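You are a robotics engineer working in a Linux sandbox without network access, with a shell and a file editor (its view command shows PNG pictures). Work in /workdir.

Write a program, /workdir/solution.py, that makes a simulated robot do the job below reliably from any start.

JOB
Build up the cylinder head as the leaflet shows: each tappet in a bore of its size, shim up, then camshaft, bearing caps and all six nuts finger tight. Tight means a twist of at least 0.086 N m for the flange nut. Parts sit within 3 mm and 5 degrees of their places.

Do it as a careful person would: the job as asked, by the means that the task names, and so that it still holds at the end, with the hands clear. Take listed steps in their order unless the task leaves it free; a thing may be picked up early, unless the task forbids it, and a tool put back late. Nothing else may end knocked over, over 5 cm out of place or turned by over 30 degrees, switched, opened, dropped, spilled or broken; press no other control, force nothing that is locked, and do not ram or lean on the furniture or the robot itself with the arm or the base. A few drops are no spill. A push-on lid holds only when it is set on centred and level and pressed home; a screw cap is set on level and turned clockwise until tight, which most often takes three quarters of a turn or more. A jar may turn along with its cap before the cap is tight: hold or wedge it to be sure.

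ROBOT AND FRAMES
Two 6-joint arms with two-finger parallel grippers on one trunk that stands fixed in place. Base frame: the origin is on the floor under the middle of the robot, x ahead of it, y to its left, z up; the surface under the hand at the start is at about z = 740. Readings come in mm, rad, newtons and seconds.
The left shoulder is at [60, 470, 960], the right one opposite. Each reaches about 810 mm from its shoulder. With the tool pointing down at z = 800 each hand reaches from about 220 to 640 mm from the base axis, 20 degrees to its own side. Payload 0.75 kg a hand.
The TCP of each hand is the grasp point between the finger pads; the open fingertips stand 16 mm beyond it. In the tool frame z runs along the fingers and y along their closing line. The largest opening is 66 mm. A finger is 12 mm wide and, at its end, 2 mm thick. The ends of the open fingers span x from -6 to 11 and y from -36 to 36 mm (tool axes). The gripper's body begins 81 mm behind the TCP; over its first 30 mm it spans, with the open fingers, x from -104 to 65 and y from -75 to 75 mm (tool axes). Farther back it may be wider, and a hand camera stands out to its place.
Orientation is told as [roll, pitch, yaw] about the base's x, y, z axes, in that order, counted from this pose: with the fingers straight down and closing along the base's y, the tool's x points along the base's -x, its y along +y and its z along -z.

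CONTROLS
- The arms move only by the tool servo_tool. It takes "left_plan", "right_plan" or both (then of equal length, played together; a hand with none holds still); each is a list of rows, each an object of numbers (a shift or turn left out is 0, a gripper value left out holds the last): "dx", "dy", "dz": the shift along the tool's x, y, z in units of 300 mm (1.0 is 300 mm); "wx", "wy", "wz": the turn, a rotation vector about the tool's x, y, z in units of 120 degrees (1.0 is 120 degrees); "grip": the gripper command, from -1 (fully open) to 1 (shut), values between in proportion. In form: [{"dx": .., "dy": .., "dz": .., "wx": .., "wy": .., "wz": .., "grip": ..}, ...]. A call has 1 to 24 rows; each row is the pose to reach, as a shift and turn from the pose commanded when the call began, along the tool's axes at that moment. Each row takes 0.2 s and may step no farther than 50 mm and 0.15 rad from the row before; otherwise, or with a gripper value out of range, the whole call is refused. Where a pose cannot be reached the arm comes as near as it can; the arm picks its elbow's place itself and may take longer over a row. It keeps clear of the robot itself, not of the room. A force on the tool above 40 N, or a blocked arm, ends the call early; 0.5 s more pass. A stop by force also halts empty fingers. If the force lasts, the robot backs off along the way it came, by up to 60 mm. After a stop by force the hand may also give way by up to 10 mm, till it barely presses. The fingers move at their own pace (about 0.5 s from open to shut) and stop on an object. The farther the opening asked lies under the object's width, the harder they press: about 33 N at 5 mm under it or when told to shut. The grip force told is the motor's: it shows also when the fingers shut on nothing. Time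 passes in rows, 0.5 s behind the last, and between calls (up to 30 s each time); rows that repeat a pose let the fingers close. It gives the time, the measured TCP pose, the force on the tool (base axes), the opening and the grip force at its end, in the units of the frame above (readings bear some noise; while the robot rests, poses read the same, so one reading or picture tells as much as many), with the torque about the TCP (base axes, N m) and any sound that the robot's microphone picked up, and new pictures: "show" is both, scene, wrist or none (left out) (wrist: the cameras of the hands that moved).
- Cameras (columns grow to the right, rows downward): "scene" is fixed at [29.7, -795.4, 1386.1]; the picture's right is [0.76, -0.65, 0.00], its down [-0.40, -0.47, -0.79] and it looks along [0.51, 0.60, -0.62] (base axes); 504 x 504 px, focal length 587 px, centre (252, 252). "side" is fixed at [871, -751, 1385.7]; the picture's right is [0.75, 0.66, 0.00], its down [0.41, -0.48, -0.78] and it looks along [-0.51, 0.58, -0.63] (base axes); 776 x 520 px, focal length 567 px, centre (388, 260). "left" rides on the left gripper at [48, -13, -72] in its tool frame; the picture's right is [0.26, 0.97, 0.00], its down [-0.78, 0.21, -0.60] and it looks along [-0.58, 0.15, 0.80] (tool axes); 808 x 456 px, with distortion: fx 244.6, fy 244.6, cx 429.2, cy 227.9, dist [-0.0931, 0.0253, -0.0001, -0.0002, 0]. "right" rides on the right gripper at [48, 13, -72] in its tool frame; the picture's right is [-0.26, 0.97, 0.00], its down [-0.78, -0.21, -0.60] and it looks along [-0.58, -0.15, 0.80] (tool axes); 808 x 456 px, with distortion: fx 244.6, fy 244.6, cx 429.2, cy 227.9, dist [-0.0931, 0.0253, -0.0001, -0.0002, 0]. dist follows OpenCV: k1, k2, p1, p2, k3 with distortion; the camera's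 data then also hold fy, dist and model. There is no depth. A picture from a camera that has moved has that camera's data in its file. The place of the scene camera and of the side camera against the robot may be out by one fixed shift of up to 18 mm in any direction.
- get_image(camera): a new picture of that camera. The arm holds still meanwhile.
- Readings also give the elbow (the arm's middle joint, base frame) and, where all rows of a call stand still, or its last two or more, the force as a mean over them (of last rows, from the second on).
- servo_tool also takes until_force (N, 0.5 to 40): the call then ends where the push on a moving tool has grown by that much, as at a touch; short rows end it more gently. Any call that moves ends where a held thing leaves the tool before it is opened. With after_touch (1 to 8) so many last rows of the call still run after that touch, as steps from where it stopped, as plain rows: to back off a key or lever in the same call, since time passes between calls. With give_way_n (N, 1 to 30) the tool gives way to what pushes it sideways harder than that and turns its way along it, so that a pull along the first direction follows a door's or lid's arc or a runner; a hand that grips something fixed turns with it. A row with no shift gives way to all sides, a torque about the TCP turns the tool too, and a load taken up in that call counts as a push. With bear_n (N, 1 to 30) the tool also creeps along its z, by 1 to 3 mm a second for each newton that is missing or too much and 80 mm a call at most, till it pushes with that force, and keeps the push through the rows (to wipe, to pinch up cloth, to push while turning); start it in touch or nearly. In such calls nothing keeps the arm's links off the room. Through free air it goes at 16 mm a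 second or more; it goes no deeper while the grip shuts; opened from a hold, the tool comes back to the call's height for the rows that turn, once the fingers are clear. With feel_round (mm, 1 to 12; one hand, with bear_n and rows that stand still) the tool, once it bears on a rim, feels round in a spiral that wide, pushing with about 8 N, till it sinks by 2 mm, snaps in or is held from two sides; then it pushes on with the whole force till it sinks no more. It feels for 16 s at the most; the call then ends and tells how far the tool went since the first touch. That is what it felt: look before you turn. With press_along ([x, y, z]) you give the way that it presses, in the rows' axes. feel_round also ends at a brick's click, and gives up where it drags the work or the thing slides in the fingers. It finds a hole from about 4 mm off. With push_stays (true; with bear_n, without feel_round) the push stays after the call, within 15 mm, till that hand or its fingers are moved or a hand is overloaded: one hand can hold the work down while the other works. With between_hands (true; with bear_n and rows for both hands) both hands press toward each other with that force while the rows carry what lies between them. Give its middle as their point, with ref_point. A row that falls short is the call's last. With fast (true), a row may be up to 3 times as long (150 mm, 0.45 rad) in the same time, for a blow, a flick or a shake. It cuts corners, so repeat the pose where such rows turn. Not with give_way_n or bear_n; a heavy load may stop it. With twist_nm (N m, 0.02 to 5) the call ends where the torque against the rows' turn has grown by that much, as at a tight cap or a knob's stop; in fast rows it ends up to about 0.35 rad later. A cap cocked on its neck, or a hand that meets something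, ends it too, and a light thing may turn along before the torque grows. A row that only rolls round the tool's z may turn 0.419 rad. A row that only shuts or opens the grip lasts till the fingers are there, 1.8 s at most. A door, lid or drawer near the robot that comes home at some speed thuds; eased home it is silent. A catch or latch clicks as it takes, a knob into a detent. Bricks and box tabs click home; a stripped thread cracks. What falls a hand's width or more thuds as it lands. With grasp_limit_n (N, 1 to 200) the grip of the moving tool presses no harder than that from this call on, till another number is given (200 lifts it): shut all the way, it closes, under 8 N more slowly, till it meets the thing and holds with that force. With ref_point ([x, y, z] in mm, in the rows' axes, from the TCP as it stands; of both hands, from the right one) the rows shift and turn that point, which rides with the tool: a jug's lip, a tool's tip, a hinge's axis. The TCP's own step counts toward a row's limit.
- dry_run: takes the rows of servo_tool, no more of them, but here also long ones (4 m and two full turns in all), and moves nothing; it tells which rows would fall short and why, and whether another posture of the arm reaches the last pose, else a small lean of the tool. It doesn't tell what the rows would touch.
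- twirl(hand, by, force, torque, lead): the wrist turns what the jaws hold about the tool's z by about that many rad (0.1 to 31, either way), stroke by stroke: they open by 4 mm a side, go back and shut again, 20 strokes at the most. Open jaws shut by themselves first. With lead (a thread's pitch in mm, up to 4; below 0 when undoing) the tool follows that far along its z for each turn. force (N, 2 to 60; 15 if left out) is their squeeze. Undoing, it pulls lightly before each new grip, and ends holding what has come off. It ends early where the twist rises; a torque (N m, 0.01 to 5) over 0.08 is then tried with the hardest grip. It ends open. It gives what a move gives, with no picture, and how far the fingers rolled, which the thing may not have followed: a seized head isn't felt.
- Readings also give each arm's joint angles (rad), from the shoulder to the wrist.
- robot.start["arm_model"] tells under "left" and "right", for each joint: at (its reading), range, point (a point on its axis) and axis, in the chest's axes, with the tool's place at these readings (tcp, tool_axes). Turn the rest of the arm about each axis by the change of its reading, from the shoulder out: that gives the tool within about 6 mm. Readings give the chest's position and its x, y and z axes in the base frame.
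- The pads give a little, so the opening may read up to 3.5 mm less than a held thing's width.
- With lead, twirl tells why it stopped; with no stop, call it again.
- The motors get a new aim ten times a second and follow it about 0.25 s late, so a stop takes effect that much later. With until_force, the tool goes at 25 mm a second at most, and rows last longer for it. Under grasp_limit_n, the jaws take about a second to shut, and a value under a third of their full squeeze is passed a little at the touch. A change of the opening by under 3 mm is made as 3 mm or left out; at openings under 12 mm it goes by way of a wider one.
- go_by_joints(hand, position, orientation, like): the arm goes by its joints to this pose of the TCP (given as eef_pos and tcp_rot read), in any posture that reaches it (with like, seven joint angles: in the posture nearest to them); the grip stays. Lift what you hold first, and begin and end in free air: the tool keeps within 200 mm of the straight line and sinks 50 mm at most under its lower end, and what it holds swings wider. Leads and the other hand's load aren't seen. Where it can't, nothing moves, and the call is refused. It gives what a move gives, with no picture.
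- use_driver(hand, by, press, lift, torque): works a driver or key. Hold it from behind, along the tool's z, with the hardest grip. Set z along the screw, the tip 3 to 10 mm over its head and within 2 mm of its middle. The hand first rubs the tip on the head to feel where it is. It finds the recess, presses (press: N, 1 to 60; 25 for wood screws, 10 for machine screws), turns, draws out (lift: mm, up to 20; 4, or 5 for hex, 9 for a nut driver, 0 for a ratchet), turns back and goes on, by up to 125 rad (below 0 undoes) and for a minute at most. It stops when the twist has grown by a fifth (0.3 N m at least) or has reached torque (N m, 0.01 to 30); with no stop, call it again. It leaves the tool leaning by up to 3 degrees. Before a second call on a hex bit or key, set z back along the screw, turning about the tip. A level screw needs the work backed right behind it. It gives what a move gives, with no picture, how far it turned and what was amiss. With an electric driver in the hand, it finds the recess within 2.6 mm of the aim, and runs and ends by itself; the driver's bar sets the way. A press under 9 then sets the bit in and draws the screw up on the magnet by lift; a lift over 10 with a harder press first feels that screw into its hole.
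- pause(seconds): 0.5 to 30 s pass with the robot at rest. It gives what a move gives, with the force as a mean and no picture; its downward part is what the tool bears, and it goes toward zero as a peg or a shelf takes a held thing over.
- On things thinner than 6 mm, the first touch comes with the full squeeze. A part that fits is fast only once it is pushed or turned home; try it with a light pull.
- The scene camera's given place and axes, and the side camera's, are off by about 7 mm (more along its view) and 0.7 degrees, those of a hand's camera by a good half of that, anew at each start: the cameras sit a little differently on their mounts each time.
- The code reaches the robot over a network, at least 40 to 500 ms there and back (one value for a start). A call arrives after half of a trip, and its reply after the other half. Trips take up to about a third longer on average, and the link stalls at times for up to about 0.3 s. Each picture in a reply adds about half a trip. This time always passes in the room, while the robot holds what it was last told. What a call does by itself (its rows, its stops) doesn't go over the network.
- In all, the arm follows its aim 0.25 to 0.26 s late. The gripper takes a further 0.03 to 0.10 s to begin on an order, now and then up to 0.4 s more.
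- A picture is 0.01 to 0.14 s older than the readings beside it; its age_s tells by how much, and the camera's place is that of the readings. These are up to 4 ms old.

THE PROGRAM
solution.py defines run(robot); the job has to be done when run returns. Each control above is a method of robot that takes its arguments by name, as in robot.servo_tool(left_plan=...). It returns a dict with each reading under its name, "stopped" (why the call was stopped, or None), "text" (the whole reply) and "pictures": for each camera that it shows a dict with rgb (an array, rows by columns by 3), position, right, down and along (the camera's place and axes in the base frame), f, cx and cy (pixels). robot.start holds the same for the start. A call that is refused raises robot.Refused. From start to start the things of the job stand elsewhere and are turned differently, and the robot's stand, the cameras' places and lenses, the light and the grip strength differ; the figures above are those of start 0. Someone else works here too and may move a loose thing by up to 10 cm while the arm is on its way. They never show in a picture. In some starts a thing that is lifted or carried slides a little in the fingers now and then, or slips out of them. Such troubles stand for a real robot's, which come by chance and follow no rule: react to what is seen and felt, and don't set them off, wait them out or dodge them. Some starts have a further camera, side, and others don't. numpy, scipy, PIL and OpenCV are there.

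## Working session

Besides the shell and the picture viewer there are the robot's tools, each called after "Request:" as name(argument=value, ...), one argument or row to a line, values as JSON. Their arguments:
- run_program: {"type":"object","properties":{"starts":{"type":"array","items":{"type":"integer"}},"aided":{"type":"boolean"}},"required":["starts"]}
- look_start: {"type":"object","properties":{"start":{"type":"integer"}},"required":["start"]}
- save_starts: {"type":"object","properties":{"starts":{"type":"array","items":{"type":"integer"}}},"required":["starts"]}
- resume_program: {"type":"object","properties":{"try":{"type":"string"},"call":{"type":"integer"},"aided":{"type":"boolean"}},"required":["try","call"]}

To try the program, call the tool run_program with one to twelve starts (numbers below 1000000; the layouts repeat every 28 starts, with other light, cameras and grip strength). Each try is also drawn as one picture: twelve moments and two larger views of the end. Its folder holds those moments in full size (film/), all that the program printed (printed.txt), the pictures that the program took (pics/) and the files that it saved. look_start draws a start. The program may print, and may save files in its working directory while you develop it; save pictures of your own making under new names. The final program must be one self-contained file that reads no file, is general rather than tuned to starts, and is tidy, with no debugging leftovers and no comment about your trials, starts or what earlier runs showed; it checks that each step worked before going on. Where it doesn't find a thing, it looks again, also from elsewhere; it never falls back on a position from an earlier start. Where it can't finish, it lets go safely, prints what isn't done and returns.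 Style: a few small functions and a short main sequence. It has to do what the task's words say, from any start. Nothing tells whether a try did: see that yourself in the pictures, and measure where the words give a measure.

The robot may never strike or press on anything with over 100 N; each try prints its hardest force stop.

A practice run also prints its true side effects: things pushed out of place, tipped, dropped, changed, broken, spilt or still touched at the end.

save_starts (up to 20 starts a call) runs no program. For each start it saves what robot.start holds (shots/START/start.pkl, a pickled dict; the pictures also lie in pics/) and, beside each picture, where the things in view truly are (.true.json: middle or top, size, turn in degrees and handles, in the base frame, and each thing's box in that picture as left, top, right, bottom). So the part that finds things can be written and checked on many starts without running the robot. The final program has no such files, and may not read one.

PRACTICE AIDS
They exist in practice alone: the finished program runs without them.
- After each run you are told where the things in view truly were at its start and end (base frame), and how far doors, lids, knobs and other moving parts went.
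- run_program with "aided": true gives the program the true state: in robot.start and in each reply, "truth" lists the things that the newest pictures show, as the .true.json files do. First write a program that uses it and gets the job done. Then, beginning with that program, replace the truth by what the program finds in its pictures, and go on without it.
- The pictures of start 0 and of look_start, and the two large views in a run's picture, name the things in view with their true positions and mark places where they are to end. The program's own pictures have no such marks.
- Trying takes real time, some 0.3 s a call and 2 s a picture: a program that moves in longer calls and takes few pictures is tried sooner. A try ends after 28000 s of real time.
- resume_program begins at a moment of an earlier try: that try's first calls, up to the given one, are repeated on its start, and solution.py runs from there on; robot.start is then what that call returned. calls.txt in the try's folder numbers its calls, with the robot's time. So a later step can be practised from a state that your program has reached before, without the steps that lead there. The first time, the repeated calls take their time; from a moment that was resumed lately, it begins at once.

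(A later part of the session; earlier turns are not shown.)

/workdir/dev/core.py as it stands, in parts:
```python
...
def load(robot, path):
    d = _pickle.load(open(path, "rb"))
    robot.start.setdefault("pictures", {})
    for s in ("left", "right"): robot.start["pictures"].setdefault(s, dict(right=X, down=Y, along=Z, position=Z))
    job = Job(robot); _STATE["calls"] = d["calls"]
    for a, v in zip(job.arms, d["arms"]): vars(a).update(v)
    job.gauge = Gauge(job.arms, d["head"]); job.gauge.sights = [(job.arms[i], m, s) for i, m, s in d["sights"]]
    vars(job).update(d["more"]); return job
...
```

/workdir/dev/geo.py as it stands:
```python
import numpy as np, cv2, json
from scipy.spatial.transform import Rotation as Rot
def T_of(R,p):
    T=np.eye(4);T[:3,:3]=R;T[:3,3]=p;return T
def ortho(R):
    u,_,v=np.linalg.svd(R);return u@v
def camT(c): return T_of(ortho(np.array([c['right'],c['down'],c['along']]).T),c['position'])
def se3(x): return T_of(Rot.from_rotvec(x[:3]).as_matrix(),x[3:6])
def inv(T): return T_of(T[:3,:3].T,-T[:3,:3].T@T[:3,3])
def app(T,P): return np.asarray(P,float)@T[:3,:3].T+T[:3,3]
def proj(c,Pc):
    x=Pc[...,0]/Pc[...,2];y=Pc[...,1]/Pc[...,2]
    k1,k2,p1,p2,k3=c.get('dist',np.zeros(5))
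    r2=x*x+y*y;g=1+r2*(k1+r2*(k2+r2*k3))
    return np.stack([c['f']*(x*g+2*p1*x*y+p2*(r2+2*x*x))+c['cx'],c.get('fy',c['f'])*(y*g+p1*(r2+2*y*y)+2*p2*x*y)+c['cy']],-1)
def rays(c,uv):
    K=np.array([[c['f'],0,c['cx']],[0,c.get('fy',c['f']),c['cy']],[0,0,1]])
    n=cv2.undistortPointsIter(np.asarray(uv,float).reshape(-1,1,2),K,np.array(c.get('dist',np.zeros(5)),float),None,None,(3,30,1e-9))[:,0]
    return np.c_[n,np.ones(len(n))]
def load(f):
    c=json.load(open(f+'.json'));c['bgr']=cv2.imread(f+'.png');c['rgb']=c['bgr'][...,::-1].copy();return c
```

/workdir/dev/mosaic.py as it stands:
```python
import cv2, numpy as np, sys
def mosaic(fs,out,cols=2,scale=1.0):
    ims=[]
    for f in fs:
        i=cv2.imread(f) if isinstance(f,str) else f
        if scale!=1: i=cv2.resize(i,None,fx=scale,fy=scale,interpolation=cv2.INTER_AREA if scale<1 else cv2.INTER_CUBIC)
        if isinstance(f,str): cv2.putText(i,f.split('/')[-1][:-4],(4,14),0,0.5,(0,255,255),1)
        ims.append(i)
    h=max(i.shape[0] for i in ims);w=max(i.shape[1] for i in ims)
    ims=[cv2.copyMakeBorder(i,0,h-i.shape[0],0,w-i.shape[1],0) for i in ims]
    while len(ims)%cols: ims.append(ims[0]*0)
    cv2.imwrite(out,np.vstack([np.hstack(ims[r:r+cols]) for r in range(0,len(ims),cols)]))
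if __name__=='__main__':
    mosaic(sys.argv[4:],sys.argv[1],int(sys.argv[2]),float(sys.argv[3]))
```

```bash
cd /workdir && cat src/3_vision.py src/4_arm.py
```

```text
# ---------------------------------------------------------------- vision

class View:
    """A picture with its camera's pose and the things (shape, pose) that may block its sight."""

    def __init__(self, picture, camera, blinds=()):
        self.rgb, self.camera, self.blinds = picture["rgb"], camera, list(blinds)
        self.focal = np.array([picture["f"], picture.get("fy", picture["f"])])
        self.centre = np.array([picture["cx"], picture["cy"]]) - 0.5
        self.lens = picture.get("dist", np.zeros(5))
        self.size = np.array(self.rgb.shape[1::-1])
        self.cache = {}

    def pixels(self, points):
        """Where points of the base frame appear; far outside if they are out of sight."""
        local = carried(inverse(self.camera), points)
        flat = local[..., :2] / np.maximum(local[..., 2:], 1)
        square = (flat ** 2).sum(-1, keepdims=True)
        flat = flat * (1 + square * (self.lens[0] + square * self.lens[1]))
        return np.where((local[..., 2:] > 15) & (square < 4.4), flat * self.focal + self.centre, -99)

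    def grey(self, colour):
        if colour not in self.cache:
            self.cache[colour] = cv2.GaussianBlur(colour(self.rgb.astype(np.float32)), (0, 0), 0.6)
        return self.cache[colour]

    def slopes(self, colour, blur):
        """The way in which the picture gets brighter, with strong edges all counted alike."""
        if (colour, blur) not in self.cache:
            grey = cv2.GaussianBlur(self.grey(colour), (0, 0), blur)
            slopes = np.dstack([cv2.Sobel(grey, -1, 1, 0), cv2.Sobel(grey, -1, 0, 1)]) * (blur / 3.2)
            slopes /= length(slopes)[..., None] + 25
            self.cache[colour, blur] = np.pad(slopes[1:-1, 1:-1], ((1, 1), (1, 1), (0, 0)))
        return self.cache[colour, blur]

    def shows(self, points):
        pixels = self.pixels(points)
        seen = ((pixels > 3) & (pixels < self.size - 4)).all(1)
        for shape, frame in self.blinds:
            back = inverse(frame)
            seen &= ~shape.hides(carried(back, points), carried(back, self.camera[:3, 3]), 0.5)
        return seen

    def edges(self, shape, frame, blind=True):
        """The visible samples: points, pixels, the way to the brighter side, and whether that is known."""
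        eye = carried(inverse(frame), self.camera[:3, 3])
        rows = shape.samples(eye)
        rows = rows[(unit(eye - rows[:, :3]) * rows[:, 9:12]).sum(1) > 0.08]
        if shape.colour is not not_black:
            rows = rows[~shape.hides(rows[:, :3], eye)]
        if blind:
            rows = rows[self.shows(carried(frame, rows[:, :3]))]
        pixels, along, inward = (self.pixels(carried(frame, rows[:, :3] + 0.1 * step))
                                 for step in (0, rows[:, 3:6], rows[:, 6:9]))
        normals = unit((along - pixels)[:, ::-1] * [-1, 1])
        flipped = ((inward - pixels) * normals).sum(1) * np.where(rows[:, 12] < 0, -1, 1) < 0
        return rows[:, :3], pixels, np.where(flipped[:, None], -normals, normals), rows[:, 12] != 0


def seek(grey, pixels, normals, signed, reach):
    """How far along its normal each sample's edge lies in the picture, and how strong it is."""
    steps = np.arange(-reach - 1, reach + 1.01, 0.5)
    profile = 0
    for aside in (-1, 0, 1):
        spots = (pixels + aside * normals[:, ::-1] * [-1, 1])[:, None] + steps[:, None] * normals[:, None]
        profile += cv2.remap(grey, spots.astype(np.float32), None, cv2.INTER_LINEAR, borderMode=cv2.BORDER_REPLICATE) / 3
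    rise = profile[:, 2:] - profile[:, :-2]
    rise = np.where(signed[:, None], rise, np.abs(rise))
    before, middle, after, steps = rise[:, :-2], rise[:, 1:-1], rise[:, 2:], steps[2:-2]
    peaks = (middle >= after) & (middle > before) & (middle > 4)
    merit = peaks * np.sqrt(np.abs(middle)) * np.exp(-0.7 * (steps / reach) ** 2)
    best = np.arange(len(pixels)), merit.argmax(1)
    bend = np.minimum(before[best] - 2 * middle[best] + after[best], -1e-6)
    return steps[best[1]] + np.clip((before[best] - after[best]) / bend, -1, 1) / 4, middle[best] * peaks[best]


def fit(sights, guess, spread, reaches=(6, 4, 3, 2, 2)):
    """Moves a pose till its edges lie on those of the pictures.

    sights are pairs (view, shape); spread tells how far each of the six ways of moving is trusted.
    Returns the pose, the share of its visible edges that were found, and their number.
    """
    frame, stiffness = guess, np.diag(0.5 / np.square(spread))
    for reach in reaches:
        rates, gaps, weights = [], [], []
        for view, shape in sights:
            points, pixels, normals, signed = view.edges(shape, frame)
            if len(points) < 8:
                continue
            gap, strength = seek(view.grey(shape.colour), pixels, normals, signed, reach)
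            moved = [view.pixels(carried(frame @ from_six(way * 1e-4), points)) for way in np.eye(6)]
            rates.append(((moved - pixels) * normals).sum(2).T * 1e4)
            gaps.append(gap)
            weights.append(np.minimum(strength / 20, 1))
        if not rates:
            return frame, 0.0, 0
        rates, gaps, weights = np.vstack(rates), np.concatenate(gaps), np.concatenate(weights)
        drift, step = to_six(inverse(guess) @ frame), np.zeros(6)
        for _ in range(6):
            trust = weights / (1 + ((gaps - rates @ step) * 4 / reach) ** 2)
            step = np.linalg.solve(rates.T * trust @ rates + stiffness, rates.T * trust @ gaps - stiffness @ drift)
        frame = frame @ from_six(step)
    found = (weights > 0.3) & (np.abs(gaps - rates @ step) < 1)
    return frame, found.mean(), found.sum()


def sweep(view, shape, centre, span, step, yaws, blur=1.5, most=120):
    """Tries an upright shape on a level grid round the centre; gives merits and poses, the best first."""
    ticks = [np.arange(-half, half + 0.1, step) for half in np.broadcast_to(span, 2)]
    grid = np.stack(np.meshgrid(*ticks, [0], indexing="ij"), -1)[:, :, 0]
    slopes, merits = view.slopes(shape.colour, blur), []
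    for yaw in yaws:
        frame = upright(centre, yaw)
        points, _, normals, signed = view.edges(shape, frame, blind=False)
        merit, chosen = np.zeros(grid.shape[:2]), slice(None, None, 1 + signed.sum() // most)
        for point, normal in zip(carried(frame, points[signed][chosen]), normals[signed][chosen]):
            rise = cv2.remap(slopes, view.pixels(point + grid).astype(np.float32), None, cv2.INTER_LINEAR) @ normal
            merit += rise * np.abs(rise)
        merits.append(merit / max(signed[chosen].sum(), 1))
    merit, which = np.max(merits, axis=0), np.argmax(merits, axis=0)
    peaks = np.argwhere((merit >= cv2.dilate(merit, np.ones((5, 5)))) & (merit > 0))
    peaks = sorted(map(tuple, peaks), key=lambda peak: -merit[peak])
    return [(merit[peak], upright(centre + grid[peak], yaws[which[peak]])) for peak in peaks[:16]]


# ---------------------------------------------------------------- arms

UPPER_ARM, FOREARM, HAND = np.array([59.55, 0.0, 300.0]), 300.0, 199.8
EASY_REACH = 585.0
JOINT_AXES = (Z, Y, Y, Z, Y, Z)
LOWEST = np.array([-2.9, -1.7, 0.42, -2.9, 0.25, -2.9])
HIGHEST = np.array([2.9, 1.15, 3.0, 2.9, 2.1, 2.9])
SAG = np.array([0.0, -0.024, -0.007, 0.0, -0.002, 0.0])
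FRICTION = np.array([0.003, 0.021, 0.010, 0.005, 0.006, 0.005])
OFFSET_SPREAD = np.array([1.5, 0.6, 0.8, 3.0, 1.5, 2.5]) * DEG


def links(shoulder, angles):
    """The frames of the six joints, and last that of the tool."""
    frames = [shift(shoulder)]
    for angle, axis, arm in zip(angles, JOINT_AXES, (0, 0, UPPER_ARM, 0, FOREARM * Z, 0)):
        frames.append(frames[-1] @ shift(arm) @ turn(angle * axis))
    return frames[1:] + [frames[-1] @ shift(HAND * Z)]


def joint_rates(shoulder, angles, point):
    """How the tool turns and how its point shifts with each joint."""
    frames = links(shoulder, angles)
    axes = np.array([frame[:3, :3] @ axis for frame, axis in zip(frames, JOINT_AXES)])
    return np.c_[axes, np.cross(axes, [point - frame[:3, 3] for frame in frames[:6]])].T


def joint_angles(shoulder, tool):
    """The joint angles for one tool pose or many; the elbow comes out straight where it is out of reach."""
    wrist = tool[..., :3, 3] - HAND * tool[..., :3, 2] - shoulder
    upper, crank = length(UPPER_ARM), np.arctan2(UPPER_ARM[0], UPPER_ARM[2])
    bend = np.arccos(np.clip((length(wrist) ** 2 - upper ** 2 - FOREARM ** 2) / (2 * upper * FOREARM), -1, 1))
    waist = np.arctan2(wrist[..., 1], wrist[..., 0])
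    lift = (np.arctan2(length(wrist[..., :2]), wrist[..., 2])
            - np.arctan2(FOREARM * np.sin(bend), upper + FOREARM * np.cos(bend)) - crank)
    forearm = Rotation.from_euler("ZY", np.stack([waist, lift + bend + crank], -1))
    rest = forearm.inv().as_matrix() @ tool[..., :3, :3]
    return np.stack([waist, lift, bend + crank, np.arctan2(rest[..., 1, 2], rest[..., 0, 2]), lean(rest),
                     np.arctan2(rest[..., 2, 1], -rest[..., 2, 0])], -1)


def camera_pose(picture):
    axes = np.transpose([picture["right"], picture["down"], picture["along"]])
    return pose(Rotation.from_matrix(axes).as_matrix(), picture["position"])


class Arm:
    """One arm. Its poses are true ones: the readings, corrected by the joints' learnt offsets."""

    def __init__(self, robot, side):
        self.robot, self.side = robot, side
        self.way = 1 if side == "left" else -1
        self.shoulder = np.array([60.0, 470.0 * self.way, 960.0])
        self.offsets, self.sag = np.zeros(6), SAG.copy()
        self.read(robot.start)
        self.command = self.reading
        self.mount = inverse(self.reading) @ camera_pose(robot.start["pictures"][side])

    def read(self, reply):
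        rotation = Rotation.from_euler("xyz", reply[self.side + "_tcp_rot"]).as_matrix()
        self.reading = pose(rotation, reply[self.side + "_eef_pos"]) @ DOWN
        self.motors = joint_angles(self.shoulder, self.reading)
        self.opening = reply[self.side + "_grip_width"]
        self.reply = reply

    @property
    def tool(self):
        return links(self.shoulder, self.motors + self.offsets)[-1]

    @property
    def lag(self):
        return joint_angles(self.shoulder, self.command) - self.motors

    def motors_for(self, tool):
        return joint_angles(self.shoulder, tool) - self.offsets

    def room(self, tool):
        """How far the joints stay from their limits in this pose; below zero it is out of reach."""
        motors = self.motors_for(tool)
        return np.minimum(motors - LOWEST, HIGHEST - motors).min(-1)

    def drawn_in(self, tool):
        """The pose, brought as much nearer to the shoulder as the arm needs to reach it with ease."""
        wrist = tool[:3, 3] - HAND * tool[:3, 2] - self.shoulder
        excess = length(wrist[:2]) - np.sqrt(EASY_REACH ** 2 - wrist[2] ** 2)
        return shift(-max(excess, 0) * unit(wrist * [1, 1, 0])) @ tool

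    def send(self, commands, opening=None, **options):
        """Plays a row for each commanded pose, and more rows where a step is too long."""
        frames = [self.command]
        for command in commands:
            last, step = frames[-1], to_six(inverse(frames[-1]) @ command)
            count = 1 + int(max(length(step[:3]) / 0.145, length(step[3:]) / 48))
            frames += [last @ from_six(step * (index + 1) / count) for index in range(count)]
        for chunk in np.array_split(frames[1:], (len(frames) + 22) // 24):
            rows = []
            for frame in chunk:
                step = to_six(inverse(self.command) @ frame) / np.repeat([120 * DEG, 300], 3)
                rows.append(dict(zip(("wx", "wy", "wz", "dx", "dy", "dz"), step.tolist())))
                if opening is not None:
                    rows[-1]["grip"] = float(np.clip(1 - opening / 33, -1, 1))
            self.read(self.robot.servo_tool(**{self.side + "_plan": rows}, **options))
            self.command = chunk[-1]
            trace("send", self.side, len(rows), "at", self.tool[:3, 3].round(1), "e", (self.lag * 1000).round(), "w", self.opening, "F", self.reply[self.side + "_wrist_force"], self.reply["stopped"] or "", level=2) #D
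            if self.reply["stopped"]:
                self.command = self.reading
                return False
        return True

    def follow(self, path, **options):
        """Runs through motor angles; each command leads its joint by what gravity and friction take."""
        if np.any(path < LOWEST - 0.1) or np.any(path > HIGHEST + 0.1):
            raise Trouble("the way is out of reach")
        ways = np.clip(np.diff([self.motors, *path], axis=0) / 0.001, -1, 1)
        return self.send([links(self.shoulder, angles)[-1] for angles in path + self.sag + ways * FRICTION], **options)

    def swing(self, tool, **options):
        """Goes to a pose by the joints, through free air."""
        goal = self.motors_for(tool)
        count = 1 + int(max(np.abs(goal - self.motors) / [0.07, 0.07, 0.1, 0.12, 0.12, 0.13]))
        return self.follow(np.linspace(self.motors, goal, count + 1)[1:], **options)

    def slide(self, *stops, pace=12.0, **options):
        """Goes through poses along straight lines, by so many mm a row."""
        path = []
        for start, end in zip((self.tool, *stops), stops):
            step = to_six(inverse(start) @ end)
            count = 1 + int(max(length(step[3:]), 200 * length(step[:3])) / pace)
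            path += [start @ from_six(step * (index + 1) / count) for index in range(count)]
        return self.follow(self.motors_for(np.array(path)), **options)

    def jump(self, tool):
        """Goes to a pose by the robot's own means, after which the commanded pose is known."""
        target = links(self.shoulder, self.motors_for(tool))[-1]
        angles = Rotation.from_matrix((target @ DOWN)[:3, :3]).as_euler("xyz")
        like = np.insert(self.motors_for(tool) * np.where([1, 0, 0, 1, 0, 1], -self.way, 1), 2, 0)
        self.read(self.robot.go_by_joints(hand=self.side, position=target[:3, 3].tolist(),
                                          orientation=angles.tolist(), like=like.tolist()))
        self.command = self.reading if self.reply["stopped"] else target

    def grip(self, opening, rows=1, **options):
        self.send([self.command] * rows, opening, **options)

    def nudge(self, miss, point, slack):
        """Shifts a point of the tool by a little, taking up the slack that friction leaves in each joint.

        slack holds the lags at which the joints start to move, and is put right by what happens.
        """
        rates = joint_rates(self.shoulder, self.motors + self.offsets, carried(self.tool, point))
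        response, step, before = np.linalg.inv(rates)[:, 3:], np.zeros(3), self.motors
        for _ in range(20):
            lag = self.lag + response @ step
            step += 0.5 * (miss - rates[3:] @ (lag - np.clip(lag, *slack)))
        self.send([shift(step * min(1, (4 + length(miss)) / length(step))) @ self.command] * 2)
        slack[0] = np.where(self.motors < before - 0.001, self.lag, np.minimum(slack[0], self.lag))
        slack[1] = np.where(self.motors > before + 0.001, self.lag, np.maximum(slack[1], self.lag))

    def settle(self, goal, point, within=0.4, tries=10):
        """Brings a point of the tool over the goal and down to its height."""
        slack = np.array([np.minimum(self.sag - FRICTION, self.lag), np.maximum(self.sag + FRICTION, self.lag)])
        for _ in range(tries):
            miss = goal - carried(self.tool, point)
            trace("settle", miss, level=1) #D
            if length(miss[:2]) < within and miss[2] > -2 * within:
                return True
            self.nudge(np.minimum(miss, [np.inf, np.inf, 0]), point, slack)
        return False

    def bearing(self, point):
        return np.arctan2(*(point - self.shoulder)[1::-1])

    def vantage(self, target, distance, tilt=25 * DEG, swerve=0.0, spin=0.0):
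        """A pose that shows the target from that far, or from as near as the arm reaches."""
        for lower in np.arange(0, 1, 0.05):
            tool = pointing(self.bearing(target) + swerve, tilt - lower) @ turn(spin * Z)
            tool = shift(target - carried(tool, self.mount[:3, 3] + distance * unit(Z - 0.3 * X))) @ tool
            if self.room(self.drawn_in(tool)) > 0.05:
                return self.drawn_in(tool)
        raise Trouble("no place to look from")

    def view(self):
        picture = self.robot.get_image(camera=self.side)["pictures"][self.side]
        return View(picture, self.tool @ self.mount, [(finger_shape(self.opening), self.tool)])

    def find_mount(self):
        """Learns how the camera sits on the hand from the outlines of the fingers."""
        sights = []
        for opening in (30, 66):
            self.grip(opening, 2)
            view = self.view()
            view.camera, view.blinds = np.eye(4), []
            sights.append((view, finger_shape(self.opening)))
        for view, _ in sights:
            view.camera = self.mount
        spread = [0.01, 0.01, 0.01, 4, 4, 4]
        best = max((fit(sights, shift(nudge), spread, (16, 8, 4, 2, 2)) for nudge in 4 * np.r_[np.eye(3), -np.eye(3)]),
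                   key=lambda result: result[2])
        trace("mount", self.side, to_six(best[0]), best[1:]) #D
        self.mount = inverse(best[0]) @ self.mount


class Gauge:
    """Finds the head's place and the offsets of both arms' joints from all sights of the head."""

    def __init__(self, arms, head):
        self.arms, self.head, self.sights = arms, head, []

    def add(self, arm, seen):
        self.sights.append((arm, arm.motors, inverse(arm.tool) @ seen))
        for _ in range(3 if len(self.sights) < 12 else 1):
            self.refine()

    def refine(self):
        stiffness = 1 / np.r_[OFFSET_SPREAD, OFFSET_SPREAD, 1, 300, 300, 3] ** 2
        matrix = np.diag(stiffness)
        pull = -stiffness * np.r_[self.arms[0].offsets, self.arms[1].offsets, 0, 0, 0, self.head[2, 3] - DECK]
        for arm, motors, seen in self.sights:
            tool = links(arm.shoulder, motors + arm.offsets)[-1]
            point, error = tool[:3, 3], self.head @ inverse(tool @ seen)
            miss = np.r_[to_six(error)[:3], carried(error, point) - point]
            rates, first = np.zeros((6, 16)), 6 * self.arms.index(arm)
            rates[:, first:first + 6] = joint_rates(arm.shoulder, motors + arm.offsets, point)
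            rates[:, 12] = -np.r_[Z, np.cross(Z, point - self.head[:3, 3])]
            rates[3:, 13:] = -np.eye(3)
            weights = 1 / (np.repeat([0.15 * DEG, 0.5], 3) * max(1, length(seen[:3, 3]) / 150)) ** 2
            if len(self.sights) > 8:
                weights /= 1 + miss ** 2 @ weights / 30
            matrix += rates.T * weights @ rates
            pull += rates.T * weights @ miss
        step = np.linalg.solve(matrix, pull)
        for arm, change in zip(self.arms, (step[:6], step[6:12])):
            arm.offsets = arm.offsets + change
        self.head = upright(self.head[:3, 3] + step[13:], heading(self.head) + step[12])
```

```bash
cd /workdir && cat src/5_job.py dev/dbg.py dev/build.py dev/lab.py dev/go.sh dev/tr.sh
```

```text
# ---------------------------------------------------------------- the job

BENCH_MIDDLE = np.array([500.0, -40.0, DECK])


class Job:
    def __init__(self, robot):
        self.robot = robot
        self.arms = self.left, self.right = Arm(robot, "left"), Arm(robot, "right")
        self.gauge = None

    @property
    def head(self):
        return self.gauge.head

    def parking(self, arm):
        return shift([330, 430 * arm.way, 1030]) @ pointing(0, 20 * DEG)

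    def search_head(self, view, centre, span, yaws):
        tries = [fit([(view, HEAD)], frame, [0.1, 0.1, 0.1, 40, 40, 40], (10, 6, 4, 3, 2, 2))
                 for _, frame in sweep(view, HEAD, centre, span, 6, yaws, 2.5, 80)[:4]]
        frame, share, count = max(tries, key=lambda result: result[2], default=(None, 0, 0))
        trace("search_head", share, count, frame[:3, 3]) #D
        return frame if share > 0.5 and count > 120 else None

    def calibrate(self):
        for arm in self.arms:
            arm.jump(self.parking(arm))
            arm.find_mount()
        for arm in self.arms:
            arm.swing(arm.vantage(BENCH_MIDDLE, 330))
            seen = self.search_head(arm.view(), BENCH_MIDDLE, (180, 220), np.arange(60, 121, 6) * DEG)
            if self.gauge is None:
                self.gauge = Gauge(self.arms, upright([*seen[:2, 3], DECK], heading(seen)))
            self.gauge.add(arm, seen)
            for along, distance, tilt, swerve, spin in ((0, 230, 45, 0, 0), (60, 200, 35, 35, 0), (-60, 200, 35, -35, 0),
                                                        (60, 210, 5, 0, 50), (-60, 210, 5, 0, -50)):
                target = carried(self.head, [along, 0, 30])
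                arm.swing(arm.vantage(target, distance, tilt * DEG, swerve * DEG, spin * DEG))
                view = arm.view()
                seen = self.search_head(view, self.head[:3, 3], 24, [heading(self.head)])
                if seen is not None:
                    trace("before", to_six(inverse(self.head) @ seen) * [57, 57, 57, 1, 1, 1]) #D
                    self.gauge.add(arm, seen)
            trace("offsets", np.degrees(arm.offsets), self.head[:3, 3], np.degrees(heading(self.head))) #D
            arm.swing(self.parking(arm))
import pickle as _pickle, time as _time, os as _os
np.set_printoptions(precision=2, suppress=True, linewidth=250)
_LOG = open("trace.txt", "w") if _os.path.exists("solution.py") and "runs" in _os.getcwd() else None
_STATE = dict(calls=0, t0=_time.time(), time=0, pics=0)
def trace(*a, level=0):
    if _LOG:
        print(f"[{_STATE['calls']} {_STATE['time']:.0f}s p{_STATE['pics']}]" + "  " * level, *[round(float(x), 2) if isinstance(x, (float, np.floating)) else x for x in a], file=_LOG, flush=True)
class Spy:
    def __init__(s, robot): s.robot, s.start, s.Refused, s.truth = robot, robot.start, robot.Refused, robot.start.get("truth")
    def __getattr__(s, name):
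        def call(**kw):
            r = getattr(s.robot, name)(**kw); _STATE["calls"] += 1; _STATE["time"] = r.get("time", _STATE["time"])
            if r.get("truth"): s.truth = r["truth"]
            if r.get("pictures"): _STATE["pics"] = _STATE["calls"]
            if any("reach" in k for k in r): trace("!! reach", [k for k in r if "reach" in k])
            if r.get("stopped"): trace("!! stopped", r["stopped"])
            if "sound" in r.get("text", "") or "heard" in r.get("text", ""): trace("!! sound", [l for l in r["text"].split("\n") if "sound" in l or "heard" in l])
            return r
        return call
def keep(tag, view, **more):
    d = dict(tag=tag, call=_STATE["calls"], jpg=cv2.imencode(".png", view.rgb)[1], camera=view.camera, focal=view.focal, centre=view.centre, lens=view.lens, **more)
    with open("views.pkl", "ab") as f: _pickle.dump(d, f)
def kept(folder):
    out = []
    with open(folder + "/views.pkl", "rb") as f:
        while True:
            try: d = _pickle.load(f)
            except EOFError: return out
            v = View(dict(rgb=cv2.imdecode(d["jpg"], 1), f=d["focal"][0], fy=d["focal"][1], cx=d["centre"][0] + .5, cy=d["centre"][1] + .5, dist=d["lens"]), d["camera"])
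            if "tool" in d: v.blinds = [(finger_shape(d["opening"]), d["tool"])]
            v.info = d; out.append(v)
def drawn(view, items, k=1, box=None):
    im = cv2.resize(view.rgb[..., ::-1], None, fx=k, fy=k, interpolation=cv2.INTER_CUBIC)
    for shape, frame in items:
        for p in view.edges(shape, frame)[1]:
            cv2.circle(im, tuple((((p + .5) * k - .5) * 16).round().astype(int).tolist()), 12 if k < 2 else 20, (255, 0, 255), -1, cv2.LINE_AA, 4)
    if box is not None:
        c = np.clip(view.pixels(np.array(box[0], float)), box[1], view.size - box[1]); x0, y0 = ((c - box[1]) * k).astype(int); n = int(2 * box[1] * k)
        im = im[y0:y0 + n, x0:x0 + n].copy()
    return im
def save(job, name):
    d = dict(arms=[{k: getattr(a, k) for k in ("offsets", "sag", "command", "mount")} for a in job.arms], head=job.head,
             sights=[(job.arms.index(a), m, s) for a, m, s in job.gauge.sights], more={k: v for k, v in vars(job).items() if k not in ("robot", "arms", "left", "right", "gauge")}, calls=_STATE["calls"])
    _pickle.dump(d, open(name + ".pkl", "wb")); trace("SAVED", name, _STATE["calls"])
def load(robot, path):
    d = _pickle.load(open(path, "rb"))
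    robot.start.setdefault("pictures", {})
    for s in ("left", "right"): robot.start["pictures"].setdefault(s, dict(right=X, down=Y, along=Z, position=Z))
    job = Job(robot); _STATE["calls"] = d["calls"]
    for a, v in zip(job.arms, d["arms"]): vars(a).update(v)
    job.gauge = Gauge(job.arms, d["head"]); job.gauge.sights = [(job.arms[i], m, s) for i, m, s in d["sights"]]
    vars(job).update(d["more"]); return job
def things(truth, name):
    return sorted({tuple(t["centre"]): t for t in truth if name in t["name"]}.values(), key=lambda t: t["centre"])
import sys,glob,re
# build.py final | dev [experiment.py]
mode=sys.argv[1]
src=''.join(open(f).read() for f in sorted(glob.glob('/workdir/src/[0-9]*.py')))
if mode=='final':
    src=''.join(l for l in src.splitlines(True) if not l.rstrip().endswith('#D'))
    src=re.sub(r'\n{4,}','\n\n\n',src).rstrip()+'\n'
    open('/workdir/solution.py','w').write(src)
else:
    src+='\n'+open('/workdir/dev/dbg.py').read()
    open('/workdir/dev/core.py','w').write(src)
    if len(sys.argv)>2: open('/workdir/solution.py','w').write(src+'\n'+open(sys.argv[2]).read())
LARGE,SMALL,CAP,NUT,CAM=tappet_shape(16.25,13.75),tappet_shape(14,11.2),cap_shape(),nut_shape(),camshaft_shape()
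def gap(job,tools,pts,more=()):
    P=carried(tools,pts);d=P[...,2]-TRAY_FLOOR
    for sh,F in [(HEAD,job.head),*more]: d=np.minimum(d,sh.distance(carried(inverse(F),P)))
    return d.min(-1)
def travel(job,arm,T,h=930):
    up=lambda F:arm.drawn_in(raised(F,max(0,h-F[2,3])))
    if arm.tool[2,3]<h-5: assert arm.slide(up(arm.tool))
    assert arm.swing(up(T));assert arm.slide(T)
def spot(job,arm,sh,F,tag='look',spread=(.004,.004,.1,8,8,3),reaches=(12,8,5,3,2,2)):
    v=arm.view();G,share,n=fit([(v,sh)],F,spread,reaches)
    trace(tag,'moved',(to_six(inverse(F)@G)*[57,57,57,1,1,1]).round(2),share,n)
    keep(tag,v,tool=arm.tool,opening=arm.opening,frame=G,head=job.head,truth=job.robot.truth)
    return G
def see_head(job,arm,H=None):
    return spot(job,arm,HEAD,job.head if H is None else H,'head',(.01,.01,.01,3,3,3),(5,4,3,2,2))
def tell(job,name,near):
    t=min(things(job.robot.truth,name),key=lambda t:length(np.array(t['centre'])-near));trace('TRUTH',t['name'],t['centre'],t['yaw'],t['tilt'],t['foot_top_z']);return t
PAD=np.array([3,0,12.])
def hold(point,az,tilt,skew=0): return shift(point)@pointing(az,tilt*DEG,skew*DEG)@shift(-PAD)
def pick(job,arm,sh,F,G,width,more=14,**kw):
    arm.grip(min(66,width+more+16))
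    travel(job,arm,raised(F@G,45));F=spot(job,arm,sh,F,'hover',**kw)
    arm.slide(raised(F@G,22),pace=8);F=spot(job,arm,sh,F,'near',**kw)
    arm.grip(width+more)
    arm.slide(raised(F@G,3),pace=5);arm.settle((F@G)[:3,3],0*Z,.8);F=spot(job,arm,sh,F,'at',**kw)
    rel=inverse(arm.tool)@F;trace('rel err',to_six(G@rel)*[57,57,57,1,1,1])
    arm.grip(0,3);trace('opening',arm.opening,arm.reply[arm.side+'_finger_force'])
    arm.slide(raised(arm.tool,40),pace=6)
    F=spot(job,arm,sh,arm.tool@rel,'held',spread=(.05,.05,.05,3,3,3));trace('held err',to_six(G@inverse(arm.tool)@F)*[57,57,57,1,1,1],'w',arm.opening)
    return inverse(arm.tool)@F,rel
def lower(job,arm,rel,goal,steps,d=1.5):
    for i in range(steps):
        arm.send([raised(arm.command,-d)]*2);trace('lower',(carried(arm.tool,rel[:3,3])-goal).round(2),'w',arm.opening)
def nuthold(az,tilt,low=3.2):
    G=pointing(az,tilt*DEG)@shift([-3,0,-13]);return raised(G,low-carried(G,[7.8,0,16.8])[2])
def arc(arm,p,a0,a1,tilt,**kw):
    n=int(abs(a1-a0)/.13)+1
    return arm.follow(arm.motors_for(np.array([shift(p)@nuthold(a,tilt) for a in np.linspace(a0,a1,n+1)[1:]])),**kw)
def azimuth(T): return np.arctan2(-T[0,1],T[1,1])
cd /workdir; cat dev/lab.py dev/$1 > tmp/exp.py; python3 dev/build.py dev tmp/exp.py; python3 -m py_compile solution.py && echo built
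cut -c1-${3:-170} /workdir/runs/$1*/trace.txt | sed 's/^\[\([0-9]*\) [^]]*\]/\1/' | grep -Ev "${2:-send|settle}"
```

```bash
cd /workdir && for f in x3 x4 x5 x6 x7 x8; do echo "## $f"; cat dev/$f.py; done; cat dev/m2.py; cat dev/feas.py | head -60
```

```text
## x3
def run(robot):
    robot=Spy(robot);job=Job(robot);job.calibrate()
    truth=robot.start['truth'];get=lambda n:things(truth,n)
    def shoot(arm,tag,target,dist,tilt,swerve,spin=0,low=800):
        T=arm.vantage(np.array(target,float),dist,tilt*DEG,swerve*DEG,spin*DEG)
        z=min(carried(T,[[3,0,17],[60,0,-80],[0,33,17],[0,-33,17]])[:,2])
        if z<low: T=arm.drawn_in(raised(T,low-z))
        U=arm.drawn_in(raised(T,max(0,930-T[2,3])))
        arm.swing(U);arm.slide(T)
        keep(tag,arm.view(),tool=arm.tool,opening=arm.opening,target=target,head=job.head,truth=list(truth))
        arm.slide(U)
    L,R=job.arms
    c=np.mean([t['centre'] for t in get('tappet')],0)
    for d,tilt,sw in ((250,10,0),(140,0,0),(140,15,40),(140,15,-40)): shoot(L,'red',c,d,tilt,sw)
    L.swing(job.parking(L))
    c=np.mean([t['centre'] for t in get('nut')+get('cap')],0)
    for d,tilt,sw in ((250,10,0),(130,0,0),(130,15,50),(130,15,-50)): shoot(R,'green',c,d,tilt,sw)
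    c=get('camshaft')[0];ax=np.array([np.cos(np.radians(c['yaw'])),np.sin(np.radians(c['yaw'])),0])
    for u in (100,0,-100):
        for tilt,sw in ((0,-40),(10,20)): shoot(R,'camshaft',c['centre']+u*ax,180,tilt,sw,low=900)
    R.swing(job.parking(R));save(job,'a')
## x4
def run(robot):
    robot=Spy(robot);job=load(robot,'/workdir/runs/012_start24/a.pkl');L,R=job.arms
    trace('head',job.head[:3,3],heading(job.head))
    for name,sh,w,u,at,tilt,off in (('large',LARGE,33,118.1,[446,215],20,0),('small',SMALL,28,65.9,[461,146],25,0)):
        F=upright([at[0]+3.5,at[1],741.5]);b=L.bearing(F[:3,3])
        G=hold([0,0,22],b,tilt)
        rel,rel0=pick(job,L,sh,F,G,w,spread=(.004,.004,1e-3,8,8,3))
        goal=job.head@shift([u,0,0]);pts=gripper_points(w,w+5)
        c=[upright(goal[:3,3]+[0,0,-4],a*DEG)@G for a in range(-180,180,5)]
        ok=np.minimum(L.room(np.array(c)),L.room(raised(np.array(c),25)))>0;g=gap(job,np.array(c),pts);i=np.argmax(np.where(ok,np.minimum(g,4)+.1*L.room(np.array(c)),-9));trace('place',i*5-180,g[i],ok[i])
        P=upright(goal[:3,3],(i*5-180)*DEG)
        travel(job,L,raised(P@inverse(rel),20));H=see_head(job,L)
        rel2=inverse(L.tool)@spot(job,L,sh,L.tool@rel,'held2',spread=(.05,.05,.001,3,3,3))
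        p=carried(H,[u,0,0]);P[:3,3]=p
        L.slide(raised(P@inverse(rel),5),pace=4);H=see_head(job,L,H);p=carried(H,[u,0,0])
        L.settle(p+2*Z,rel[:3,3]);H=see_head(job,L,H);p=carried(H,[u,0,0]);L.settle(p+1.5*Z,rel[:3,3])
        lower(job,L,rel,p,6);see_head(job,L,H);tell(job,name,p)
        L.grip(w+6,3);see_head(job,L,H);tell(job,name,p);L.slide(raised(L.tool,25),pace=5);see_head(job,L,H);tell(job,name,p)
        save(job,name)
    travel(job,L,job.parking(L));save(job,'b')
## x5
def run(robot):
    robot=Spy(robot);a=Arm(robot,'right')
    T=shift([520,-470,900])@pointing(0,.55);a.jump(T)
    def go(tag,n=1,**row):
        F=a.command@from_six(np.array([row.get(k,0) for k in ("wx","wy","wz","dx","dy","dz")])*np.repeat([120*DEG,300],3))
        r=robot.servo_tool(right_plan=[row or dict(dx=0)]*n);a.read(r);a.command=F
        trace(tag,'got',(a.reading[:3,3]-F[:3,3]).round(1),'e',(a.lag*1000).round(),'M',r['right_moment'])
    trace(a.motors)
    for i in range(4): go('same')
    for i in range(5): go('grip',3,grip=-.5+.5*(i%2))
    for i in range(6): go('dz',dz=.5/300)
    for i in range(4): go('dz+eps',dz=.5/300,wx=1e-16,wy=-1e-16)
    for i in range(6): go('tiny',wz=1e-5)
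    for i in range(6): go('updown',dz=(-1)**i*4/300)
    for i in range(6): go('updown5',5,dz=(-1)**i*4/300)
    for i in range(4):
        go('roll',wz=(-1)**i*.03);go('same');go('same')
    for i in range(4):
        go('roll6',6,wz=(-1)**i*.03);go('same')
## x6
def run(robot):
    robot=Spy(robot);job=load(robot,'/workdir/runs/013_start24/large.pkl');L,R=job.arms
    travel(job,L,job.parking(L))
    F=upright([284+3.3,-154,777],77*DEG)@shift(-20.2*X)
    G=hold([26.1,-2,-8],0,0)
    R.grip(66);travel(job,R,raised(F@G,110));F=spot(job,R,CAM,F,'far',spread=(1e-4,.01,.05,8,8,3))
    rel,rel0=pick(job,R,CAM,F,G,40,spread=(1e-4,.01,.05,8,8,3));tell(job,'camshaft',0*Z)
    save(job,'lifted')
    goal=job.head@shift(SADDLE_TOP*Z)
    travel(job,R,raised(goal@inverse(rel),65),950);H=see_head(job,R);tell(job,'camshaft',0*Z)
    C=spot(job,R,CAM,R.tool@rel,'held2',spread=(1e-4,.05,.02,3,3,3));rel=inverse(R.tool)@C;goal=H@shift(SADDLE_TOP*Z)
    R.slide(raised(goal@inverse(rel),50),pace=4);R.settle(goal[:3,3]+47*Z,rel[:3,3],.6);trace('off',to_six(inverse(goal)@R.tool@rel)*[57,57,57,1,1,1])
    save(job,'over')
    for i in range(13):
        lower(job,R,rel,goal[:3,3],1,4);trace('off',to_six(inverse(goal)@R.tool@rel)*[57,57,57,1,1,1])
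        if i%4==0: R.view();tell(job,'camshaft',0*Z)
    R.grip(52,3);see_head(job,R,H);tell(job,'camshaft',0*Z)
    R.slide(raised(R.tool,50),pace=5);H=see_head(job,R,H);tell(job,'camshaft',0*Z);spot(job,R,CAM,H@shift(SADDLE_TOP*Z),'seated',spread=(1e-4,.01,.02,3,3,3))
    save(job,'cam')
## x7
def run(robot):
    robot=Spy(robot);job=load(robot,'/workdir/runs/015_start24/cam.pkl');L,R=job.arms
    for at,u,off in (([513,-390],-92,0),([508,-447],0,1.5)):
        F=upright([at[0]+3,at[1],742.5],-95*DEG);G=hold([0,0,16],90*DEG,0)
        rel,rel0=pick(job,R,CAP,F,G,16)
        goal=lambda H:H@shift([u,off,SADDLE_TOP])@turn(np.pi*Z)
        travel(job,R,raised(goal(job.head)@inverse(rel),50),950);H=see_head(job,R)
        R.slide(raised(goal(H)@inverse(rel),40),pace=4);H=see_head(job,R,H);p=goal(H)[:3,3];R.settle(p+36*Z,rel[:3,3],.5);trace('off',to_six(inverse(goal(H))@R.tool@rel)*[57,57,57,1,1,1])
        lower(job,R,rel,p,5,2);lower(job,R,rel,p,6,5);R.view();tell(job,'cap',p)
        R.grip(24,3);R.slide(raised(R.tool,30),pace=5);H=see_head(job,R,H);tell(job,'cap',p)
    save(job,'caps')
    F=upright([434+3,-383,742.5],-95*DEG);G=hold([0,0,7.5],90*DEG,0)
    rel,rel0=pick(job,R,NUT,F,G,13)
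    goal=lambda H:H@shift([-92,23,STUD_TOP])@turn(np.pi*Z)
    travel(job,R,raised(goal(job.head)@inverse(rel),20),950);H=see_head(job,R)
    R.slide(raised(goal(H)@inverse(rel),8),pace=4);H=see_head(job,R,H);p=goal(H)[:3,3];R.settle(p+4*Z,rel[:3,3],.5);trace('off',to_six(inverse(goal(H))@R.tool@rel)*[57,57,57,1,1,1],'rel',to_six(rel))
    job.rel,job.p=rel,p;save(job,'nutover')
    lower(job,R,rel,p,8,2);R.view();tell(job,'nut',p);save(job,'nuton')
    r=robot.twirl(hand='right',by=12.,lead=1.25,torque=.12);trace(r['text']);R.read(r);R.view();tell(job,'nut',p)
## x8
def run(robot):
    robot=Spy(robot);job=load(robot,'/workdir/runs/016_start24/nuton.pkl');L,R=job.arms
    assert length(R.reading[:3,3]-R.command[:3,3])<25
    R.grip(26);R.slide(raised(R.tool,25),pace=5);R.view();t=tell(job,'nut',job.p)
    tilt=45;p=job.p-4.6*Z;a1=-60*DEG;a0=0*DEG
    R.swing(raised(shift(p)@nuthold(a0,tilt),25));R.slide(shift(p)@nuthold(a0,tilt),pace=4)
    def tellme(tag,a):
        trace(tag,'off',(R.tool@inverse(nuthold(a,tilt)))[:3,3]-p,'az',np.degrees(azimuth(R.tool)-a),'w',R.opening,'e',(R.lag*1000).round(),'M',R.reply['right_moment'],'F',R.reply['right_wrist_force'])
    for i in range(42):
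        if i<3 or i>28: tellme('back',a0)
        R.grip(0)
        if i>28: tellme('shut',a0)
        arc(R,p,a0,a1,tilt);tellme('turned %d'%i,a1)
        R.grip(24)
        if i%5==0 or i>28: R.view();tell(job,'nut',p)
        p[2]=max(p[2]-1.25/6,job.p[2]-12.4)
        arc(R,p,a1,a0,tilt)
        if i in(20,28): save(job,'s%d'%i)
from core import *
from mosaic import mosaic
def merged(items,colour):
    S=Shape(colour)
    for sh,F in items:
        for e in sh.edges: S.edges.append(np.r_[carried(F,e[:3]),(e[3:12].reshape(3,3)@F[:3,:3].T).ravel(),e[12]])
    return S
def gaps(v,sh,F):
    p,px,n,si=v.edges(sh,F)
    if len(p)<8: return None
    g,st=seek(v.grey(sh.colour),px,n,si,2.5)
    k=length(v.pixels(carried(F,p*[1.001,1.001,1]))-px)/(length(p[:,:2])*.001)
    return p[st>15],(g/k)[st>15]
M={'large':tappet_shape(16.4,13.5),'small':tappet_shape(14,11.1),'nut':nut_shape(),'cap':cap_shape()}
ims=[]
for s in (24,0,27):
    V=kept('../runs/012_start%d'%s)
    for v in V[4:8]:
        names=('large','small') if v.info['tag']=='red' else ('nut','cap')
        c=np.array(v.info['target']);c[2]=744
        it=[(n,upright([t['centre'][0]-c[0],t['centre'][1]-c[1],0],np.radians(t['yaw']))) for n in names for t in things(v.info['truth'],n)]
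        S=merged([(M[n],F) for n,F in it],whiteness if 'large' in names else warmth)
        F=sweep(v,S,c,12,1,[0])[0][1]
        F,share,cnt=fit([(v,S)],F,[.03,.03,.03,10,10,10],(5,4,3,2,2,2))
        o={}
        for n,P in it:
            G,sh,k=fit([(v,M[n])],F@P,[1e-5,1e-5,.05,2,2,1e-3],(3,2,2))
            if sh<.7 or k<40: continue
            p,g=gaps(v,M[n],G);r=length(p[:,:2])
            if n in('large','small'):
                m=r>r.mean();o.setdefault(n,[]).append([r[m].mean()-g[m].mean(),r[~m].mean()+g[~m].mean()])
            elif n=='nut':
                m=r>5;o.setdefault(n,[]).append([6.5-g[m].mean(),4+g[~m].mean()])
            else:
                side=np.abs(p[:,0])>7.7;end=np.abs(p[:,1])>30.9;h=~side&~end
                q=p[h,:2]-np.c_[0*p[h,0],np.sign(p[h,1])*STUD_SIDE];d=unit(q)
                a=np.linalg.lstsq(np.c_[np.ones(len(d)),d[:,1]*np.sign(p[h,1]),d[:,0],d[:,1]],g[h],rcond=None)[0]
                o.setdefault(n,[]).append([7.75-g[side].mean(),31-g[end].mean(),4.75+a[0],STUD_SIDE+a[1]])
        print(s,v.info['tag'],round(share,2),(to_six(inverse(shift(c))@F)*[57,57,57,1,1,1]).round(1),{n:(len(x),np.median(x,0).round(2).tolist()) for n,x in o.items()})
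    if s==0: mosaic([v.rgb[...,::-1].copy() for v in V[8:]],'../tmp/a.png',2,1)
from geo import *
import pickle
R0=np.diag([-1.,1.,-1.])
SH={'left':np.array([60,470,960.]),'right':np.array([60,-470,960.])}
def Rz(a):return Rot.from_euler('z',a).as_matrix()
def Ry(a):return Rot.from_euler('y',a).as_matrix()
def Rx(a):return Rot.from_euler('x',a).as_matrix()
def aim(az,tilt,skew=0): return Rz(np.radians(az))@Rx(np.radians(skew))@Ry(np.radians(-tilt))@R0
def grip_pts(w):
    P=[]
    for s in np.r_[np.arange(0,64,2.),70,80,90]:
        xs=np.linspace(-1.5-.36*min(s,60),7.8+.21*min(s,60)+(8 if 48<s<70 else 0),7)
        for e in(-1,1):
            for y in np.linspace(w/2+.1*s,w/2+2.3+.41*min(s,48),3): P+=[[x,e*y,16.5-s] for x in xs]
    P+=[[x,y,z] for x in(-22,0,25) for y in np.linspace(-77,77,15) for z in(-81,-100)]
    P+=[[x,y,z] for x in(-30,30) for y in (-35,0,35) for z in np.arange(-100,-220,-15)]
    P+=[[x,y,z] for x,z in((47,-80),(57,-70),(66,-80),(57,-90),(35,-80)) for y in(-24,-12,0,12,24)]
    P+=[[x,y,z] for x,z in((-50,-112),(-75,-102),(-104,-90),(-115,-115)) for y in(-25,0,25)]
    return np.array(P)
def dbox(P,lo,hi):
    q=np.maximum(lo-P,P-hi);return np.linalg.norm(np.maximum(q,0),axis=-1)+np.minimum(q.max(-1),0)
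def dcyl(P,c,r,top):
    q=np.stack([np.hypot(P[...,0]-c[0],P[...,1]-c[1])-r,P[...,2]-top],-1);return np.linalg.norm(np.maximum(q,0),axis=-1)+np.minimum(q.max(-1),0)
def clear_head(P):
    d=dbox(P,np.array([-146,-60,-80]),np.array([146,60,3]))
    for u in(-92,0,92):
        d=np.minimum(d,dbox(P,np.array([u-8,-32,-9]),np.array([u+8,32,29])))
        for v in(-23,23): d=np.minimum(d,dcyl(P,(u,v),4,61.3))
    return d.min(-1)
def reach(side,p,R): return np.linalg.norm(p-200*R[...,2]-SH[side],axis=-1)
if __name__=='__main__':
    lay=pickle.load(open('tmp/layouts.pkl','rb'))
    Hr=Rz(np.pi/2)
    tabs={}
    for skew in (0,-8,8,-15,15):
      for du,r in((26,16.5),(-26,14)):
        G=grip_pts(2*r+3);rows=[]
        for az in range(-180,180,5):
            for tilt in range(-60,61,5):
                R=aim(az,tilt,skew)
                tip=np.array([du,0,27-3-7.]);p=tip-Hr.T@R@np.array([3,0,14.5])
                rows.append((az,tilt,clear_head(p+G@(Hr.T@R).T),*p,*R[:,2]))
        tabs[du,skew]=np.array(rows)
    for skews in((0,),(0,-8,8),(0,-8,8,-15,15)):
      print('skews',skews)
      for s,(H,th) in lay.items():
        o=[]
        for u in(-92,0,92):
            for du in(-26,26):
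                t=np.vstack([tabs[du,k] for k in skews]);p=H[:3,3]+(t[:,3:6]+[u,0,0])@Hr.T;b=(-99,)
                for side in SH:
                    ok=np.linalg.norm(p-200*t[:,6:9]-SH[side],axis=1)<594
                    if ok.any():
                        sc=np.where(ok,np.minimum(t[:,2],2.5)-np.abs(t[:,1])*1e-3,-99);i=sc.argmax();b=max(b,(sc[i],side[0],t[i,0],t[i,1],t[i,2]))
                o.append('%s az%4d t%3d c%4.1f'%b[1:])
        if len(skews)==1 or s in(3,6,8,11,12,13,14,16,18,21,23,25,27): print('%2d'%s,' | '.join(o))
```

View /workdir/start0/pics/000_scene.png

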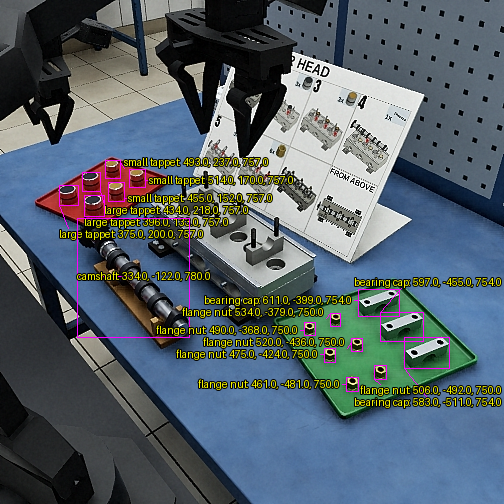

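```bash
cd /workdir && python3 -c "
import json
d=json.load(open('shots/0/pics/000_scene.true.json')) if __import__('os').path.exists('shots/0/pics/000_scene.true.json') else None
print(json.dumps(d)[:2500])
"; ls shots/0 shots/0/pics; ls runs/019_start24; tail -5 runs/019_start24/trace.txt; cat runs/019_start24/printed.txt | tail
```

```text
{"time_s": 0.0, "things": [{"name": "large tappet", "centre": [434.0, 218.0, 757.0], "size": [33.0, 33.0, 27.0], "yaw": -73.0, "tilt": 0, "foot_top_z": [744.0, 771.0], "box": [82, 172, 100, 191]}, {"name": "small tappet", "centre": [455.0, 152.0, 757.0], "size": [28.0, 28.0, 27.0], "yaw": -73.0, "tilt": 0, "foot_top_z": [744.0, 771.0], "box": [108, 182, 124, 201]}, {"name": "large tappet", "centre": [396.0, 133.0, 757.0], "size": [33.0, 33.0, 27.0], "yaw": -73.0, "tilt": 0, "foot_top_z": [744.0, 771.0], "box": [84, 195, 104, 216]}, {"name": "small tappet", "centre": [493.0, 237.0, 757.0], "size": [28.0, 28.0, 27.0], "yaw": -73.0, "tilt": 0, "foot_top_z": [744.0, 771.0], "box": [105, 160, 120, 178]}, {"name": "large tappet", "centre": [375.0, 200.0, 757.0], "size": [33.0, 33.0, 27.0], "yaw": -73.0, "tilt": 0, "foot_top_z": [744.0, 771.0], "box": [59, 185, 78, 205]}, {"name": "small tappet", "centre": [514.0, 170.0, 757.0], "size": [28.0, 28.0, 27.0], "yaw": -73.0, "tilt": 0, "foot_top_z": [744.0, 771.0], "box": [129, 169, 145, 187]}, {"name": "camshaft", "centre": [334.0, -122.0, 780.0], "size": [307.0, 58.0, 58.0], "yaw": -93.0, "tilt": 0, "foot_top_z": [751.0, 809.0], "box": [77, 218, 189, 337]}, {"name": "bearing cap", "centre": [611.0, -399.0, 754.0], "size": [16.0, 62.0, 20.0], "yaw": -104.0, "tilt": 0, "foot_top_z": [744.0, 764.0], "box": [358, 289, 399, 316]}, {"name": "bearing cap", "centre": [597.0, -455.0, 754.0], "size":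 [16.0, 62.0, 20.0], "yaw": -104.0, "tilt": 0, "foot_top_z": [744.0, 764.0], "box": [380, 312, 423, 341]}, {"name": "bearing cap", "centre": [583.0, -511.0, 754.0], "size": [16.0, 62.0, 20.0], "yaw": -104.0, "tilt": 0, "foot_top_z": [744.0, 764.0], "box": [404, 337, 449, 368]}, {"name": "flange nut", "centre": [534.0, -379.0, 750.0], "size": [15.0, 15.0, 12.0], "yaw": -104.0, "tilt": 0, "foot_top_z": [744.0, 756.0], "box": [330, 313, 340, 326]}, {"name": "flange nut", "centre": [490.0, -368.0, 750.0], "size": [15.0, 15.0, 12.0], "yaw": -104.0, "tilt": 0, "foot_top_z": [744.0, 756.0], "box": [304, 322, 315, 335]}, {"name": "flange nut", "centre": [520.0, -436.0, 750.0], "size": [15.0, 15.0, 12.0], "yaw": -104.0, "tilt": 0, "foot_top_z": [744.0, 756.0], "box": [351, 338, 362, 351]}, {"name": "flange nut", "centre": [475.0, -424.0, 750.0], "size": [15.0, 15.0, 12.0], "yaw": -104.0, "tilt": 0, "foot_top_z": [744.0, 756.0], "box": [324, 348, 335, 362]}, {"name": "flange nut", "centre": [506.0, -492.0, 750.0], "size": [15.0, 15.0, 12.0]
shots/0:
pics
start.pkl

shots/0/pics:
000_left.json
000_left.png
000_left.true.json
000_right.json
000_right.png
000_right.true.json
000_scene.json
000_scene.png
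000_scene.true.json
000_side.json
000_side.png
000_side.true.json
calls.txt
film
film.png
pics
printed.txt
s20.pkl
s28.pkl
solution.py
trace.txt
[479 720s p476]     send right 9 at [ 426.5 -247.   883.8] e [ -1.   7. -22.   7.   5.  -1.] w 12.2 F [-6.1, -6.4, 4.3] 
[479 720s p476] turned 41 off [ 0.34 -1.17  3.19] az -0.28 w 12.2 e [ -1.   7. -22.   7.   5.  -1.] M [0.02, -0.05, 0.04] F [-6.1, -6.4, 4.3]
[480 722s p476]     send right 1 at [ 426.3 -246.9  883.6] e [ -1.   6. -20.   3.   3.  -1.] w 24.5 F [-0.8, -0.2, 0.2] 
[481 722s p481] TRUTH flange nut [427.0, -252.0, 868.0] -96.0 0 [862.0, 874.0]
[482 724s p481]     send right 9 at [ 422.4 -251.7  884.3] e [ -4. -34.  -1.  -1.  -8. -10.] w 24.5 F [4.6, 4.9, -3.1] 
```

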